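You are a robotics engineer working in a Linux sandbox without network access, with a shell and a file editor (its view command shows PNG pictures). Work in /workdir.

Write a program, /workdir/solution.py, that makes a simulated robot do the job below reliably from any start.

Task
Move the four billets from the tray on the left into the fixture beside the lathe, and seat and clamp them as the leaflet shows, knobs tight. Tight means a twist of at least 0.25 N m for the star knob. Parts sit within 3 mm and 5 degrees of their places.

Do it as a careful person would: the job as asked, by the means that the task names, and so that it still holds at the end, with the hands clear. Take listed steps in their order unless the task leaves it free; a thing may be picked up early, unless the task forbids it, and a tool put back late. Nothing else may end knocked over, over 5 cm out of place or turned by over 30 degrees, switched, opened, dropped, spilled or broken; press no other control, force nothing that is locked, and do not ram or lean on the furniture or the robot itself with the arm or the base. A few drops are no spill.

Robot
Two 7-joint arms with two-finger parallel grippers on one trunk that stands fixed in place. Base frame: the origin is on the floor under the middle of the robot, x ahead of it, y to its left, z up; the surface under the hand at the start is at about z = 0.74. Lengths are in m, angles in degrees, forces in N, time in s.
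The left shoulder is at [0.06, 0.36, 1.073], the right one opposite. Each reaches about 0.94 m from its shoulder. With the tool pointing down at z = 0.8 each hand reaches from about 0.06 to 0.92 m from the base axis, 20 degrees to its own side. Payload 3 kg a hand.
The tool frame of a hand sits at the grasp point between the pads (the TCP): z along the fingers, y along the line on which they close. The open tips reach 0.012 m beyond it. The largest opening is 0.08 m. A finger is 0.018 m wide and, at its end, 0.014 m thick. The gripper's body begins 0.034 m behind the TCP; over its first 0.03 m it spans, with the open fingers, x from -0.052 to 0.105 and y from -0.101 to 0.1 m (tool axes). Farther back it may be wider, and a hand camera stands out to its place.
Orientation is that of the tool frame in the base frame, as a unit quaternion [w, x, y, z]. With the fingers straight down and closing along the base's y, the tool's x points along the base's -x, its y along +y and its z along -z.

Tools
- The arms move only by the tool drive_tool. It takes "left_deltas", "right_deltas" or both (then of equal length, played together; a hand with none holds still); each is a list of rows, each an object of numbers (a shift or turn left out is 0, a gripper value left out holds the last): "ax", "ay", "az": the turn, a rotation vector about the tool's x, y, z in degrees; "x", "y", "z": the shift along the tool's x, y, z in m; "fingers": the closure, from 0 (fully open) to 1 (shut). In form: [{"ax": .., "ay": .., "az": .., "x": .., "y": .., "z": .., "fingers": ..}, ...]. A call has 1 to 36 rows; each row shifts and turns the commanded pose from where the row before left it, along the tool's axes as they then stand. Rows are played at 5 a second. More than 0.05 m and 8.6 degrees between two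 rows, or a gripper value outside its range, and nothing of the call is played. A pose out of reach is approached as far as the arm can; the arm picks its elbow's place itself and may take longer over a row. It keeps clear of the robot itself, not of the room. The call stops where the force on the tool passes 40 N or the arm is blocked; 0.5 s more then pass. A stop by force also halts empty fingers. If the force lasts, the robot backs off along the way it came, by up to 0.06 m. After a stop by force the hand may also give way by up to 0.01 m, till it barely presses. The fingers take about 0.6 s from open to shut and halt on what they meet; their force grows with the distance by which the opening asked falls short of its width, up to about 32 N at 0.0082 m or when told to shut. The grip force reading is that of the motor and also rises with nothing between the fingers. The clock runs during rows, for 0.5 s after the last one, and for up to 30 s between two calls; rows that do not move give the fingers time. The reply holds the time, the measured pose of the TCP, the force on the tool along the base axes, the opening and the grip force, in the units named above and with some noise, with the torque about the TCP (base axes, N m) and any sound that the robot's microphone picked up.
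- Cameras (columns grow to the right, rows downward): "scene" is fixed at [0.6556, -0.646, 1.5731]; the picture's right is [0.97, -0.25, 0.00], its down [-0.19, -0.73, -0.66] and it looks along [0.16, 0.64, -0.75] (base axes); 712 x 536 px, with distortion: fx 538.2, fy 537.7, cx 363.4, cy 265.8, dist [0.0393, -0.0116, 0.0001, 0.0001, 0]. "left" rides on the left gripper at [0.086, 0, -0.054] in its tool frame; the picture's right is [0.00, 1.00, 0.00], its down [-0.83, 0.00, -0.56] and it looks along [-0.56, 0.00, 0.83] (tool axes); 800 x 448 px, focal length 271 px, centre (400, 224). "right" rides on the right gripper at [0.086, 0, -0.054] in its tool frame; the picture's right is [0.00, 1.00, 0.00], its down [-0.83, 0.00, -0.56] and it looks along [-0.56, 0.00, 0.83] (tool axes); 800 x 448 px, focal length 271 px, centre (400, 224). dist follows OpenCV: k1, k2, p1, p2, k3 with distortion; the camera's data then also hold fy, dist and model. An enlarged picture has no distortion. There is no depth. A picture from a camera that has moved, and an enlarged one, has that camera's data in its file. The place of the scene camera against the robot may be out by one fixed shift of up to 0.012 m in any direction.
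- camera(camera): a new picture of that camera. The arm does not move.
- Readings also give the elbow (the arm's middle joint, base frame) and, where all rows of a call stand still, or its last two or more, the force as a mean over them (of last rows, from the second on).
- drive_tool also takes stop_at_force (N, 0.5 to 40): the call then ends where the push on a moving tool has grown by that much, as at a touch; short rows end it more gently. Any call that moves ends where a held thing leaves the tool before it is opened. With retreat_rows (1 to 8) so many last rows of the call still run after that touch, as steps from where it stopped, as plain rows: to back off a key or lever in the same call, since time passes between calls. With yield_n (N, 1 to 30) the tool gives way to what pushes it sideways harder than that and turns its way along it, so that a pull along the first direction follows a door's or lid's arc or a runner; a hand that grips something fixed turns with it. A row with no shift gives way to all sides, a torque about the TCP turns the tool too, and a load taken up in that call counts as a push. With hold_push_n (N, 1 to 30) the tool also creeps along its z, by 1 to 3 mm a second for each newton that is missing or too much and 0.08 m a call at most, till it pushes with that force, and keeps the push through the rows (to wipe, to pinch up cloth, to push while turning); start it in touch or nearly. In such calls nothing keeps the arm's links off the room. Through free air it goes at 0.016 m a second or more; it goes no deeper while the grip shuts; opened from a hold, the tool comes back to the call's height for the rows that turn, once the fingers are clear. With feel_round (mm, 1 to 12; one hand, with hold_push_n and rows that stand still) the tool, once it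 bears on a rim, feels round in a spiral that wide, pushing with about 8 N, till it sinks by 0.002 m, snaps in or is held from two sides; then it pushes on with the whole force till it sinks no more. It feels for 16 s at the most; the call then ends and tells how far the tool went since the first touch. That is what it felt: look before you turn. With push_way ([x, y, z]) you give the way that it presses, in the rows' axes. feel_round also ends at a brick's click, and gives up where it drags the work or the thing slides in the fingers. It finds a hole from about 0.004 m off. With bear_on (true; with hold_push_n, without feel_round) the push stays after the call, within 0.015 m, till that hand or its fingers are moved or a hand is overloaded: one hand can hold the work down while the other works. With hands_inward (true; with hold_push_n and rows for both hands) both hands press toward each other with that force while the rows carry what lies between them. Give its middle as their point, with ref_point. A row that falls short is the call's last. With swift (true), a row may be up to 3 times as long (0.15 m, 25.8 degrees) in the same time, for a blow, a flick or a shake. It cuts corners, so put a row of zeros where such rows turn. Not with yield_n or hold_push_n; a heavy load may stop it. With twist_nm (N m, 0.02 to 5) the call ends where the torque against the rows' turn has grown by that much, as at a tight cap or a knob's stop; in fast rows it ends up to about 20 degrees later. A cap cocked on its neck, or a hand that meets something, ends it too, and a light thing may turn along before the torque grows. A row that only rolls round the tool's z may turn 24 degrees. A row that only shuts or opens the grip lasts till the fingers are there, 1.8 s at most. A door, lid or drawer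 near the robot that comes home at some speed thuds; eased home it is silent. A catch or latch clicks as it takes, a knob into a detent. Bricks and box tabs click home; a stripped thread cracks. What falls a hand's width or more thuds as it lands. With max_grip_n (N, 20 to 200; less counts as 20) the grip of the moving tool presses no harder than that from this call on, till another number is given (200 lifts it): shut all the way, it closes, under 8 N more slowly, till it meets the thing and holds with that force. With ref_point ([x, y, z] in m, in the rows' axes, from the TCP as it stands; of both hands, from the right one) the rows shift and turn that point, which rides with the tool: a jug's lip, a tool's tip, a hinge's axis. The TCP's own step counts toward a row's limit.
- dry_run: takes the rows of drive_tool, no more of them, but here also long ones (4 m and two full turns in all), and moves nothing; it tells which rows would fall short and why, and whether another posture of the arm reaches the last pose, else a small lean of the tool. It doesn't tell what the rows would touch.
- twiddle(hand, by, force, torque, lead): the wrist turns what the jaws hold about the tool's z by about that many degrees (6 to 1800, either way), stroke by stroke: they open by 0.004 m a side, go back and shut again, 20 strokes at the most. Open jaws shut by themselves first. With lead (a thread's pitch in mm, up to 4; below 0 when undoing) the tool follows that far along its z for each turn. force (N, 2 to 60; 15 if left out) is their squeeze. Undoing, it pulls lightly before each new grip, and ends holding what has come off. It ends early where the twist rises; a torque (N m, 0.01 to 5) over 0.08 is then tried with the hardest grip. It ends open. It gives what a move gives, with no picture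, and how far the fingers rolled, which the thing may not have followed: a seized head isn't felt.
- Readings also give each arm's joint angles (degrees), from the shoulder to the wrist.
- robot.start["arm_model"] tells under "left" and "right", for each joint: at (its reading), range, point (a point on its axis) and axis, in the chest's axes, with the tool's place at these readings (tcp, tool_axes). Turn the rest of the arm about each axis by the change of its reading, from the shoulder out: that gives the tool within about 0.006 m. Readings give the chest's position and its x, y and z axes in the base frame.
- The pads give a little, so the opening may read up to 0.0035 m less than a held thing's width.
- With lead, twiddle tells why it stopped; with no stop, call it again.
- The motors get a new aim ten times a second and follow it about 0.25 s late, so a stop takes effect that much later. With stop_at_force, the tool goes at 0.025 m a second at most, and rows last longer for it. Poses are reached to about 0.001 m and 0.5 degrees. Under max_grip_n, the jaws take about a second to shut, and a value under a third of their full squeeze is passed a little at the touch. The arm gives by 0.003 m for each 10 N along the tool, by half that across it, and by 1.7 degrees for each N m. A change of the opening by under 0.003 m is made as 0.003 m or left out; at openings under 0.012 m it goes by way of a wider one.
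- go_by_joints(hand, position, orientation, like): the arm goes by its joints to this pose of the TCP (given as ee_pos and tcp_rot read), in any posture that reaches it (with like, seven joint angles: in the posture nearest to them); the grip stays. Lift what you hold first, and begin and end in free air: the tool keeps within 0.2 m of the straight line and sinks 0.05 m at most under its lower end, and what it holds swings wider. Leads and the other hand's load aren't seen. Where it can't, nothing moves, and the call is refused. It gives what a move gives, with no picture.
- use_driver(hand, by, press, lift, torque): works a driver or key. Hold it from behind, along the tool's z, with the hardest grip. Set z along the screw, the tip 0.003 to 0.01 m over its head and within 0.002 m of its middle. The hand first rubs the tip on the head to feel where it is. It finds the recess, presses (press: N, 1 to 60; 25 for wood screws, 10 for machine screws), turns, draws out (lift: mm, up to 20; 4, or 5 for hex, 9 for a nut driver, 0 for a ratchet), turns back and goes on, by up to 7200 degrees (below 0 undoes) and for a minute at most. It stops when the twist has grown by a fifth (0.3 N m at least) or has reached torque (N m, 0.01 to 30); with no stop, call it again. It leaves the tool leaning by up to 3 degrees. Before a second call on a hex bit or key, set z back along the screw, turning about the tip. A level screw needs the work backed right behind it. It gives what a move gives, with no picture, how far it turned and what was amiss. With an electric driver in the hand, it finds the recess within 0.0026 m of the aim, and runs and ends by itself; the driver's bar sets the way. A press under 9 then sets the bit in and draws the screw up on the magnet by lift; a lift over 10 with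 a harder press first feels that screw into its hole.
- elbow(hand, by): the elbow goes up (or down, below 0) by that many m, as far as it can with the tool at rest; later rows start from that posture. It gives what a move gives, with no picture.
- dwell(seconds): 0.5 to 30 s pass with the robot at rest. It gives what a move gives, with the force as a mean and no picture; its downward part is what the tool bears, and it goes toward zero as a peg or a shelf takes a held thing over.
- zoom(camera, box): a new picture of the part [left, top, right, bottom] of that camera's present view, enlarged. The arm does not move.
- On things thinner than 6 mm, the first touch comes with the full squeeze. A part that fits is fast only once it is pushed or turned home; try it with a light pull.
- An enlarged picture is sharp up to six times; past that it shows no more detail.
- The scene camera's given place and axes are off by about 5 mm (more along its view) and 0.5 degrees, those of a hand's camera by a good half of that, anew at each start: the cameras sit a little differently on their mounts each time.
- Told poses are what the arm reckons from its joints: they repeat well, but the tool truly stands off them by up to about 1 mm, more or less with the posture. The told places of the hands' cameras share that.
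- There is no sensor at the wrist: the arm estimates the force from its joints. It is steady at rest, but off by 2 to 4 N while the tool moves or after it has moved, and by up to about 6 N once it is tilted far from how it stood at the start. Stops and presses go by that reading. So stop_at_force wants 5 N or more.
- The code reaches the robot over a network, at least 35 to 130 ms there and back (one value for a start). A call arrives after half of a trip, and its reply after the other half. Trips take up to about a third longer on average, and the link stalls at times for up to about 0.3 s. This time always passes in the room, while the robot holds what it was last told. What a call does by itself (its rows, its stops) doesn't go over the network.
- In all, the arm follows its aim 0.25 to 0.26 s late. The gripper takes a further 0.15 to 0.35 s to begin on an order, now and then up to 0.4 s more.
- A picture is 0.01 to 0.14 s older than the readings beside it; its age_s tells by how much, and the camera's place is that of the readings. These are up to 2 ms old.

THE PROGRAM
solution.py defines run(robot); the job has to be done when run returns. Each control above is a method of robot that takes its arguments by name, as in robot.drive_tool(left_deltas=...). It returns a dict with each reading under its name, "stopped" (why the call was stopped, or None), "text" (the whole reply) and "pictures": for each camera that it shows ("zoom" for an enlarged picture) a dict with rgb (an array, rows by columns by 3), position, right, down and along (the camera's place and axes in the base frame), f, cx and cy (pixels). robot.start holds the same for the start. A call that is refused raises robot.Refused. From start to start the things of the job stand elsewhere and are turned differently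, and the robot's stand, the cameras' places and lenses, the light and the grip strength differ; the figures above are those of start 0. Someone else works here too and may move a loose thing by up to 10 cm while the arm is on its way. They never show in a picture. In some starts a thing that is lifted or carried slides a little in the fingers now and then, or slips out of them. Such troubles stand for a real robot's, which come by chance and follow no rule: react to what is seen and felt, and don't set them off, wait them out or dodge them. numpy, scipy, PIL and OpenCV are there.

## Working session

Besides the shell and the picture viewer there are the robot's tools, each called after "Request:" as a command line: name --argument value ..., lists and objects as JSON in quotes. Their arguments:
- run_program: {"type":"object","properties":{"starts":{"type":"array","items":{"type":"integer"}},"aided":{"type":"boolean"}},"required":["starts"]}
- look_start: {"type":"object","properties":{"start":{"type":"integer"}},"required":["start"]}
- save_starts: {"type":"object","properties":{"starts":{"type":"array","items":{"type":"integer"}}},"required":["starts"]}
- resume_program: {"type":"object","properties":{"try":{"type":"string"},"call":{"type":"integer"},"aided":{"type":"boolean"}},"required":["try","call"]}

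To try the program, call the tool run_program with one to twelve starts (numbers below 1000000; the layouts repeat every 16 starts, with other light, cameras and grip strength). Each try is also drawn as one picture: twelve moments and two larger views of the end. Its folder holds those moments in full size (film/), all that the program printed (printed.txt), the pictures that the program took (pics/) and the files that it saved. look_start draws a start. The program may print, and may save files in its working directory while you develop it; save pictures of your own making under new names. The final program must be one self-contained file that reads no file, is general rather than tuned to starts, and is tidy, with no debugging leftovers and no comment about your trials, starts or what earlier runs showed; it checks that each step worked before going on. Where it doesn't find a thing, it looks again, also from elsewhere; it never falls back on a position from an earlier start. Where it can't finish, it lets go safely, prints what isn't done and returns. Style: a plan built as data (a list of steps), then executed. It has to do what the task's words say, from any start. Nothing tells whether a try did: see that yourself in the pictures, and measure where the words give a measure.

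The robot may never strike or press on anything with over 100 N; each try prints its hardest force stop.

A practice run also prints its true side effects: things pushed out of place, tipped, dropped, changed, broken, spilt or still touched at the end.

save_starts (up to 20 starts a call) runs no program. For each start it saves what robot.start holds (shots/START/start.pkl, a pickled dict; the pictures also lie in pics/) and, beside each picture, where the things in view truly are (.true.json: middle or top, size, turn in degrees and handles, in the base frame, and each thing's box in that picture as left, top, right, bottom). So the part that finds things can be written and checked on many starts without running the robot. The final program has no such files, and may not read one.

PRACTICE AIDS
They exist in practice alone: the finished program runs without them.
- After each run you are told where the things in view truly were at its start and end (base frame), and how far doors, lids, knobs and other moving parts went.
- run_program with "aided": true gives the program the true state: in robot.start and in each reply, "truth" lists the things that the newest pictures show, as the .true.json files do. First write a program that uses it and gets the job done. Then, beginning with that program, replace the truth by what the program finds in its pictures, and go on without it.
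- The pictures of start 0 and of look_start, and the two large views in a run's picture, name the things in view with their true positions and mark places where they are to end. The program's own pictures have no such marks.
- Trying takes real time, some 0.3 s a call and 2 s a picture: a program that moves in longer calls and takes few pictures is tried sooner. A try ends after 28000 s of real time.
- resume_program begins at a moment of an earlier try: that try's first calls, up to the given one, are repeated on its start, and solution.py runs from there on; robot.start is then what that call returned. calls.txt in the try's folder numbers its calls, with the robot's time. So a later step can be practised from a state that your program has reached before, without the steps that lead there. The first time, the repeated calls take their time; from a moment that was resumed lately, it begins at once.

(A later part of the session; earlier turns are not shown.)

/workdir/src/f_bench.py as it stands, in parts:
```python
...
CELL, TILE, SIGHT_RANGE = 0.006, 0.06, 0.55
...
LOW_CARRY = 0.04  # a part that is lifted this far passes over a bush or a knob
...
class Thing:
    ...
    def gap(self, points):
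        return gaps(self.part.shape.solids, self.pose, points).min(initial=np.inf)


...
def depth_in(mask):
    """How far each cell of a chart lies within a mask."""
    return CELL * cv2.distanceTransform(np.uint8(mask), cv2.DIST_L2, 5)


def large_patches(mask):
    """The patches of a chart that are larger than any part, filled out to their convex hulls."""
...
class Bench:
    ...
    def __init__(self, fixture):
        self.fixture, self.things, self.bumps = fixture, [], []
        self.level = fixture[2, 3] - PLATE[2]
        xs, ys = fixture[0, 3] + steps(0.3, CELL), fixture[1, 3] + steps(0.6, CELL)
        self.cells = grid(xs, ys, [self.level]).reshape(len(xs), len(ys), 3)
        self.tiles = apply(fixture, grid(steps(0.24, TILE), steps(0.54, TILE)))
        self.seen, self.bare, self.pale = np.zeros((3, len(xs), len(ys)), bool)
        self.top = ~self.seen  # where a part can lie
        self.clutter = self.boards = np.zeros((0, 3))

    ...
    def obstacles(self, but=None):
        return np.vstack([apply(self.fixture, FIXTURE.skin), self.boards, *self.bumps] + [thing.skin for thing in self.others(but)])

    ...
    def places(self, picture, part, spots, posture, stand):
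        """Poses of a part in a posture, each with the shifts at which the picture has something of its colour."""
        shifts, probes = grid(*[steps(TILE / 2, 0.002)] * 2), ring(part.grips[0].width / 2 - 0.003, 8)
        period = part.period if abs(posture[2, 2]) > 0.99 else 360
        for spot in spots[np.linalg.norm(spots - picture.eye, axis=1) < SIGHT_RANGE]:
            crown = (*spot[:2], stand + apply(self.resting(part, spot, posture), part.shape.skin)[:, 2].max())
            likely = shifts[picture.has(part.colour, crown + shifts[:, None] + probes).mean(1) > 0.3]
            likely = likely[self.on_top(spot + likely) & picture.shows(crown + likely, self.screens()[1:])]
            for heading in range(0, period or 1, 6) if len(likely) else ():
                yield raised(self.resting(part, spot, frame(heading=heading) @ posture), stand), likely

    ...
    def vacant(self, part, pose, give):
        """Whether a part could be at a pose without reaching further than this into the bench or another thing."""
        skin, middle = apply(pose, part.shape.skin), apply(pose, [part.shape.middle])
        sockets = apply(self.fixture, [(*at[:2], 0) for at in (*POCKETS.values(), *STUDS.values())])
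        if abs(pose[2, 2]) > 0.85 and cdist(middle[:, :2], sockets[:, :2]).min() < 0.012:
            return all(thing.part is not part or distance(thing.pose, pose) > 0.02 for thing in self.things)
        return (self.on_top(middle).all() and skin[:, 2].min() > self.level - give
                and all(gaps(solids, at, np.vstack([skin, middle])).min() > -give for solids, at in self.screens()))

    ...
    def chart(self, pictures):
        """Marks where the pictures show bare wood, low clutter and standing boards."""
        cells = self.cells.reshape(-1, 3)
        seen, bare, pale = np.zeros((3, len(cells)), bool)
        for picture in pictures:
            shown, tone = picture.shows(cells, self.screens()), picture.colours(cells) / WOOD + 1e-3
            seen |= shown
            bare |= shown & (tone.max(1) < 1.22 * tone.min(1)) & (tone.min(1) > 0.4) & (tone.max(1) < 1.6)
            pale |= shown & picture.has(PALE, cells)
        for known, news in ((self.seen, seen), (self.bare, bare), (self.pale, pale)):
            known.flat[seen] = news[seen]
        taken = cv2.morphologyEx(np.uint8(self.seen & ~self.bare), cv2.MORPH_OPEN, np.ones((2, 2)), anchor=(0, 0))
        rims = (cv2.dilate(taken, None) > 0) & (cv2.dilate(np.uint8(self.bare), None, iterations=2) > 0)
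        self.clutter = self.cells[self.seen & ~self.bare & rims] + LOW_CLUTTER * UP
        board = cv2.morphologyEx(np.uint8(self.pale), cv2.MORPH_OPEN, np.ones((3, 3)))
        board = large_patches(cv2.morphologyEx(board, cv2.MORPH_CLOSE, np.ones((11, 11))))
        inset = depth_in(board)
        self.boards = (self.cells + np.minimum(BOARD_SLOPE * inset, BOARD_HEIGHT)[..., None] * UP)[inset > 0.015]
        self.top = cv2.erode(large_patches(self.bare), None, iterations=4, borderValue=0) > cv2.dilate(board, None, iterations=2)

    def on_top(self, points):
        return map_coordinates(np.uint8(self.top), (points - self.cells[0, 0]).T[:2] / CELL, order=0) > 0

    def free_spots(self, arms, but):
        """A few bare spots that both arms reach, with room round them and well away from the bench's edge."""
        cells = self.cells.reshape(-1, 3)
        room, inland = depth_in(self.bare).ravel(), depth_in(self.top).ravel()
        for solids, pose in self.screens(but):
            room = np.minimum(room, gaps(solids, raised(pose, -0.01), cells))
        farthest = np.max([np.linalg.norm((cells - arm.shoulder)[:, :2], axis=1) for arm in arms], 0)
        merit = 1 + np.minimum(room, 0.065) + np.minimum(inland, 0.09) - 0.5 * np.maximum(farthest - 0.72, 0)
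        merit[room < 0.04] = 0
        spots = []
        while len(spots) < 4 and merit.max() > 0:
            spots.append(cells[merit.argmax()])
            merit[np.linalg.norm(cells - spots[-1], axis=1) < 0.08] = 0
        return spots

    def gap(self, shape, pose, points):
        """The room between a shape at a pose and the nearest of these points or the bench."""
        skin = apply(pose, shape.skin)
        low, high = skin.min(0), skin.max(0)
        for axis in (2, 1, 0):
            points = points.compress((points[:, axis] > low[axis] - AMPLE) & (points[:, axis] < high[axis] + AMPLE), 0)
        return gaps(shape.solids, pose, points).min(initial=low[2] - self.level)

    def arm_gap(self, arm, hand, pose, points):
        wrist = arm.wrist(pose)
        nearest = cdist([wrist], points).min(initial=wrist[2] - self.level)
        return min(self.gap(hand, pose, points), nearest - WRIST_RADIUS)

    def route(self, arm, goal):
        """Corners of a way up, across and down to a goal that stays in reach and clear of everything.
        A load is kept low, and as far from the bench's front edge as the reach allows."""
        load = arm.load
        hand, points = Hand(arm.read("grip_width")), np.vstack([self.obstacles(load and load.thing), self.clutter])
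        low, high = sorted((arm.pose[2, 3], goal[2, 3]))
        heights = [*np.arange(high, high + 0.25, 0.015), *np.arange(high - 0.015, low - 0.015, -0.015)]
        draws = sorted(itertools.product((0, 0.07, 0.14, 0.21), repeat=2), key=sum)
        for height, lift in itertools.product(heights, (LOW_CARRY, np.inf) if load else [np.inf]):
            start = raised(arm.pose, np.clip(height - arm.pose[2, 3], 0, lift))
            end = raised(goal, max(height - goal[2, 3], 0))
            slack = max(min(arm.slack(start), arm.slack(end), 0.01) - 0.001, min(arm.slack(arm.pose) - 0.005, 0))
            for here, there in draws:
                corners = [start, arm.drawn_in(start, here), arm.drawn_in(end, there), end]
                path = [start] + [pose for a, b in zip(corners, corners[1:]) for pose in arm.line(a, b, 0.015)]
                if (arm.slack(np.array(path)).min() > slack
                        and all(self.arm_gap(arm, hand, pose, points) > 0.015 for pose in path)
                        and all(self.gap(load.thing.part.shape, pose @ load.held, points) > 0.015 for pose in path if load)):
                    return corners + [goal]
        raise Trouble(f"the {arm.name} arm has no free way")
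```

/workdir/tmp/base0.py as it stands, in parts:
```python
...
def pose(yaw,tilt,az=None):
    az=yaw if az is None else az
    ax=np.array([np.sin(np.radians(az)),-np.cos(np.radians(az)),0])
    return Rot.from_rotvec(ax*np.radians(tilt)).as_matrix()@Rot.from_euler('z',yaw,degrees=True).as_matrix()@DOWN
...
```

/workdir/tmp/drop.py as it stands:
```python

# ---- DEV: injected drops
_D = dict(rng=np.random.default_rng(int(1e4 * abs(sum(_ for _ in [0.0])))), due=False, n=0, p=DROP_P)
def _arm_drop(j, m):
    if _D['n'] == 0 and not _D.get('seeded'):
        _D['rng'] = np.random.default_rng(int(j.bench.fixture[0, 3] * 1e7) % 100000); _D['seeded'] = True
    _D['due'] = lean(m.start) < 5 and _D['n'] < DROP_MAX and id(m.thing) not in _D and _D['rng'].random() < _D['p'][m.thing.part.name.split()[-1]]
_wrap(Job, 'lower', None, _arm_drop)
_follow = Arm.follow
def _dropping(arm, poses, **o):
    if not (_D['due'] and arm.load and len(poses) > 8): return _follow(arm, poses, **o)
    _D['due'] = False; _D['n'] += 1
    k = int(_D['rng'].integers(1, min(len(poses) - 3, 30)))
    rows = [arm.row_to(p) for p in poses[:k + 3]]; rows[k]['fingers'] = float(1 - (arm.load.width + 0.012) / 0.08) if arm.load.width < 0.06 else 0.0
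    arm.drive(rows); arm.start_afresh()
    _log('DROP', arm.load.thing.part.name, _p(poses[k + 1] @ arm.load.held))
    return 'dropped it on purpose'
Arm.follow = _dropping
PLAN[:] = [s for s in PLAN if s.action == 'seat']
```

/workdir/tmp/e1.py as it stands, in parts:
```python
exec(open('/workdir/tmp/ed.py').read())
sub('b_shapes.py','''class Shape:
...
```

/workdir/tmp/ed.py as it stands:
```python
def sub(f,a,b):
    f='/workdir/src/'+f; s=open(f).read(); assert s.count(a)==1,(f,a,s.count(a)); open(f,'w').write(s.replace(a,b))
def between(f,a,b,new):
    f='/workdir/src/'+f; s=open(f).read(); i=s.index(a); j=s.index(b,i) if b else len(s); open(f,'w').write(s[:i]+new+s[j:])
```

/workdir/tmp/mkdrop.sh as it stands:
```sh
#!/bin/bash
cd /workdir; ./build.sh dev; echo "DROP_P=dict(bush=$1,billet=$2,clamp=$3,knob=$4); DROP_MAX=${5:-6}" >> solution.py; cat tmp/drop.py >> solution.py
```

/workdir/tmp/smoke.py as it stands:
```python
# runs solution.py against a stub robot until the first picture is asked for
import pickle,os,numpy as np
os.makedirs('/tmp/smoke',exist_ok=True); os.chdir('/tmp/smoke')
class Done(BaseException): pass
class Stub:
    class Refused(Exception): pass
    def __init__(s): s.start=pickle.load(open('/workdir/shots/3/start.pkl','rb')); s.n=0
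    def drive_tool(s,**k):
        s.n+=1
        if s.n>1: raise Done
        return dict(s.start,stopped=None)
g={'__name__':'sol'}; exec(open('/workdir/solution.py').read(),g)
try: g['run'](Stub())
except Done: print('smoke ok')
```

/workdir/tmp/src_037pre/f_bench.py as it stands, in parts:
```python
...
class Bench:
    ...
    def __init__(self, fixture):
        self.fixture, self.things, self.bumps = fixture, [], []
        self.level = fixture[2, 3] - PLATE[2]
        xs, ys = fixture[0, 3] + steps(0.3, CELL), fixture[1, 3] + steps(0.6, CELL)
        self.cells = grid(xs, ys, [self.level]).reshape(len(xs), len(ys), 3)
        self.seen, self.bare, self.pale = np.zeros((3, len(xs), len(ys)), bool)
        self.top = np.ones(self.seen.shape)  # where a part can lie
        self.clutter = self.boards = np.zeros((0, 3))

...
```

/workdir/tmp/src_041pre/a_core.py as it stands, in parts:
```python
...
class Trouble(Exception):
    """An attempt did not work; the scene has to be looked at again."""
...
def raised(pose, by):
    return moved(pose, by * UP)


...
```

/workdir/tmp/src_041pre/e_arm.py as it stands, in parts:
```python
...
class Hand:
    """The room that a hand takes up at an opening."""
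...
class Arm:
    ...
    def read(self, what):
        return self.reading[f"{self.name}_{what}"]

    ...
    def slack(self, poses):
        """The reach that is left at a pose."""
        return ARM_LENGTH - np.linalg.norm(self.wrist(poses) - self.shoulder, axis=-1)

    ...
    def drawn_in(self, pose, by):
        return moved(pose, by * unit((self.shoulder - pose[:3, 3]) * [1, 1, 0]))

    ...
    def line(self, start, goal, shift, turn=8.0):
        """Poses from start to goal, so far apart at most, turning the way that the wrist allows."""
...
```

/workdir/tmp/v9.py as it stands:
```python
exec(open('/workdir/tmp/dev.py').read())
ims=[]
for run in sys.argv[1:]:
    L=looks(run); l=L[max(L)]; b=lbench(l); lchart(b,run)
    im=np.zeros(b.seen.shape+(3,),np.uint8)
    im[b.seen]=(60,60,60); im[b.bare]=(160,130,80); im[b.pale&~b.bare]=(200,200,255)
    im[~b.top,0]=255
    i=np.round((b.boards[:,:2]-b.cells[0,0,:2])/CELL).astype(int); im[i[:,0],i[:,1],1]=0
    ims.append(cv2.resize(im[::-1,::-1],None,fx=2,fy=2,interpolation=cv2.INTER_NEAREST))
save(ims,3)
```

```bash
cd /workdir; python - <<'E'
exec(open('tmp/ed.py').read())
between('f_bench.py','    def route(self, arm, goal):',None,'''    def ways(self, arm, goal):
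        """Yields corners of ways up, across and down to a goal; first those that keep a load low and off the edge."""
        low, high = sorted((arm.pose[2, 3], goal[2, 3]))
        heights = [*np.arange(high, high + 0.25, 0.015), *np.arange(high - 0.015, low - 0.015, -0.015)]
        draws = sorted(itertools.product((0, 0.07, 0.14, 0.21), repeat=2), key=sum)
        margins, lifts = ((0.04, 0.0), (LOW_CARRY, np.inf)) if arm.load else ([0.0], [np.inf])
        for margin, height, lift, draw in itertools.product(margins, heights, lifts, draws):
            ends = (raised(arm.pose, np.clip(height - arm.pose[2, 3], 0, lift)),
                    raised(goal, max(height - goal[2, 3], 0)))
            inner = [arm.drawn_in(end, by) for end, by in zip(ends, draw)]
            if all(self.inland(corner[None, :3, 3]) >= margin for corner, by in zip(inner, draw) if by):
                yield [ends[0], *inner, ends[1]]

    def route(self, arm, goal):
        """Corners of the first way to a goal that stays in reach and clear of everything."""
        load = arm.load
        hand, points = Hand(arm.read("grip_width")), np.vstack([self.obstacles(load and load.thing), self.clutter])
        for corners in self.ways(arm, goal):
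            ends = min(arm.slack(corners[0]), arm.slack(corners[-1]), 0.01)
            path = corners[:1] + [pose for a, b in zip(corners, corners[1:]) for pose in arm.line(a, b, 0.015)]
            carried = [(load.thing.part.shape, pose @ load.held) for pose in path if load]
            if (arm.slack(np.array(path)).min() > max(ends - 0.001, min(arm.slack(arm.pose) - 0.005, 0))
                    and all(self.arm_gap(arm, hand, pose, points) > 0.015 for pose in path)
                    and all(self.gap(shape, pose, points) > 0.015 for shape, pose in carried)):
                return corners + [goal]
        raise Trouble(f"the {arm.name} arm has no free way")


''')
sub('f_bench.py','''    def on_top(self, points):
        return map_coordinates(np.uint8(self.top), (points - self.cells[0, 0]).T[:2] / CELL, order=0) > 0
''','''    def inland(self, points):
        """How far points lie within that part of the bench's top where a part can be."""
        return map_coordinates(self.top, (points - self.cells[0, 0]).T[:2] / CELL, order=0)
''')
sub('f_bench.py','''        self.top = cv2.erode(large_patches(self.bare), None, iterations=4, borderValue=0) > cv2.dilate(board, None, iterations=2)
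''','''        wood = cv2.erode(large_patches(self.bare), None, iterations=4, borderValue=0)
        self.top = depth_in(wood > cv2.dilate(board, None, iterations=2))
''')
sub('f_bench.py','''        self.top = ~self.seen  # where a part can lie
''','''        self.top = np.ones(self.seen.shape)
''')
sub('f_bench.py','likely[self.on_top(spot + likely) & picture','likely[(self.inland(spot + likely) > 0) & picture')
sub('f_bench.py','self.on_top(middle).all()','self.inland(middle).all()')
sub('f_bench.py','''        room, inland = depth_in(self.bare).ravel(), depth_in(self.top).ravel()
''','''        room = depth_in(self.bare).ravel()
''')
sub('f_bench.py','np.minimum(inland, 0.09)','np.minimum(self.inland(cells), 0.09)')
E
grep -n "on_top\|\.top" src/*.py tmp/devwrap.py tmp/v9.py; python tmp/t25.py 041_start106 041_start107 041_start108 041_start109 041_start110 041_start111 041_start112 041_start113 041_start114 041_start115 041_start116 041_start117
```

```text
src/f_bench.py:93:        self.top = np.ones(self.seen.shape)
src/f_bench.py:224:        self.top = depth_in(wood > cv2.dilate(board, None, iterations=2))
src/f_bench.py:228:        return map_coordinates(self.top, (points - self.cells[0, 0]).T[:2] / CELL, order=0)
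tmp/devwrap.py:49:def _chart(r, b, pictures): _pk.dump((b.cells, b.seen, b.bare, b.pale, b.clutter, b.boards, b.top), open('chart.pkl', 'wb'))
tmp/v9.py:7:    im[~b.top,0]=255
10 r0.08/18[x60 z4>14] l0.49/0[x73 z4>10] r0.29/10[x60 z4>13] l0.07/28[x69 z4>10] l0.51/22[x72 z8>8] l0.82/0[x73 z4>5] l0.20/0*(0.66,0.09)[x66 z4>4] r0.68/10[x66 z4>12] l0.68/12[x62 z4>7] r0.06/8[x65 z4>12] r0.04/22[x78 z4>11] r0.71/8[x68 z4>14] r0.81/0[x70 z4>13] rows 1455 35 s
11 r0.08/18[x70 z12>12] l0.31/6[x73 z4>11] r0.29/10[x60 z4>12] l0.04/-38[x70 z4>9] l0.51/22[x65 z8>8] l0.82/0[x73 z4>5] l0.20/0*(0.66,0.11)[x66 z8>8] r0.68/10[x66 z4>12] l0.68/12[x67 z4>7] r0.07/8[x65 z4>12] r0.05/0[x78 z4>12] r0.72/8[x61 z4>14] r0.81/0[x69 z4>12] rows 1565 28 s
12 r0.08/18[x60 z4>14] l0.43/2[x67 z10>10] r0.23/14[x73 z13>13] l0.06/28[x69 z9>9] l0.51/22[x71 z8>8] l0.82/0[x73 z4>5] l0.20/0*(0.65,0.09)[x65 z4>4] r0.68/10[x65 z4>12] l0.68/12[x62 z4>7] r0.07/8[x65 z4>12] r0.04/22[x71 z4>12] r0.72/8[x72 z4>14] r0.81/0[x63 z4>12] rows 1545 30 s
13 r0.08/18[x63 z4>14] l0.49/0[x67 z4>10] r0.23/14[x66 z4>13] l0.07/-44[x62 z9>9] l0.51/22[x67 z8>8] l0.82/0[x73 z4>5] l0.20/0*(0.65,0.09)[x62 z4>4] r0.68/10[x65 z4>12] l0.68/12[x67 z4>7] r0.06/10[x65 z4>12] r0.03/24[x78 z4>12] r0.72/8[x60 z4>14] r0.81/0[x72 z4>13] rows 1510 21 s
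14 r0.08/18[x60 z4>14] l0.37/4[x67 z10>10] r0.12/18[x63 z4>13] l0.07/-44[x70 z4>10] l0.51/22[x62 z4>7] l0.74/6[x73 z4>5] l0.18/4*(0.66,0.08)[x66 z4>4] r0.68/10[x66 z4>12] l0.68/12[x62 z4>7] r0.06/8[x65 z4>12] r0.04/4[x78 z4>11] r0.71/8[x70 z4>14] r0.80/0[x62 z4>12] rows 1619 24 s
15 r0.08/18[x61 z4>14] l0.49/0[x67 z4>9] r0.29/10[x65 z4>12] l0.06/-44[x71 z4>9] l0.51/22[x67 z4>5] l0.75/6[x73 z4>5] l0.20/0*(0.66,0.11)[x66 z4>4] r0.68/10[x66 z4>12] l0.68/12[x62 z4>7] r0.07/8[x65 z4>12] r0.05/0[x71 z4>12] r0.71/8[x61 z4>13] r0.80/0[x72 z4>13] rows 1582 24 s
0 r0.08/18[x61 z4>14] l0.43/2[x67 z4>10] l0.09/0*(0.64,-0.07)[x64 z4>4] r0.29/10[x64 z4>12] l0.06/-44[x71 z4>10] l0.51/22[x68 z4>5] l0.75/6[x73 z4>5] l0.20/0*(0.64,-0.07)[x64 z4>4] r0.68/10[x64 z4>12] l0.68/12[x62 z4>7] r0.07/8[x65 z4>12] r0.05/0[x78 z4>12] r0.72/8[x65 z4>14] r0.81/0[x63 z4>12] rows 1565 19 s
1 r0.08/18[x64 z4>14] l0.29/8[x67 z4>11] r0.24/12[x65 z4>13] l0.04/-38[x69 z10>10] l0.51/22[x71 z10>10] l0.82/0[x73 z4>5] l0.20/0*(0.66,0.09)[x66 z4>4] r0.68/10[x66 z4>12] l0.68/12[x62 z4>7] r0.07/8[x65 z4>12] r0.05/0[x71 z4>12] r0.72/8[x65 z4>14] r0.81/0[x69 z4>12] rows 1517 19 s
2 r0.08/18[x63 z4>14] l0.35/6[x67 z4>11] r0.12/18[x70 z4>12] l0.06/-44[x62 z4>10] l0.51/22[x71 z10>10] l0.82/0[x73 z4>5] l0.20/0*(0.66,0.11)[x66 z4>4] r0.68/10[x66 z4>12] l0.68/12[x62 z4>7] r0.07/8[x65 z4>12] r0.05/0[x71 z4>12] r0.72/8[x66 z4>14] r0.81/0[x62 z4>12] rows 1522 17 s
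3 r0.08/18[x63 z4>14] l0.47/0[x67 z4>10] r0.29/10[x60 z4>13] l0.08/28[x69 z4>10] l0.51/22[x65 z4>7] l0.82/0[x73 z4>6] l0.20/0*(0.66,0.11)[x66 z4>4] r0.68/10[x66 z4>12] l0.68/12[x62 z4>7] r0.07/8[x65 z4>12] r0.05/0[x78 z4>12] r0.70/8[x65 z4>14] r0.80/0[x61 z4>13] rows 1479 16 s
4 r0.08/18[x60 z4>14] l0.48/0[x73 z4>9] r0.29/10[x62 z4>12] l0.06/-44[x62 z4>9] l0.51/22[x71 z10>10] l0.82/0[x73 z4>5] l0.20/0*(0.64,-0.07)[x64 z4>4] r0.68/10[x64 z4>12] l0.68/12[x62 z4>6] r0.06/8[x65 z4>12] r0.04/22[x78 z4>12] r0.72/8[x62 z4>14] r0.81/0[x66 z4>12] rows 1476 22 s
5 r0.08/18[x59 z4>14] l0.48/0[x67 z4>9] r0.29/10[x65 z4>12] l0.09/26[x62 z4>10] l0.51/22[x67 z8>8] l0.82/0[x73 z4>5] l0.20/0*(0.65,0.11)[x65 z4>4] r0.68/10[x65 z4>12] l0.68/12[x62 z4>7] r0.07/8[x65 z4>12] r0.05/0[x71 z4>12] r0.71/8[x72 z4>14] r0.80/0[x65 z4>12] rows 1473 16 s
```

```bash
cd /workdir; sed -i 's/im\[~b.top,0\]/im[b.top==0,0]/' tmp/v9.py; tmp/mkdrop.sh 0.12 0.15 0.15 0.9 5 && python tmp/smoke.py
```

```text
1586 solution.py
smoke ok
```

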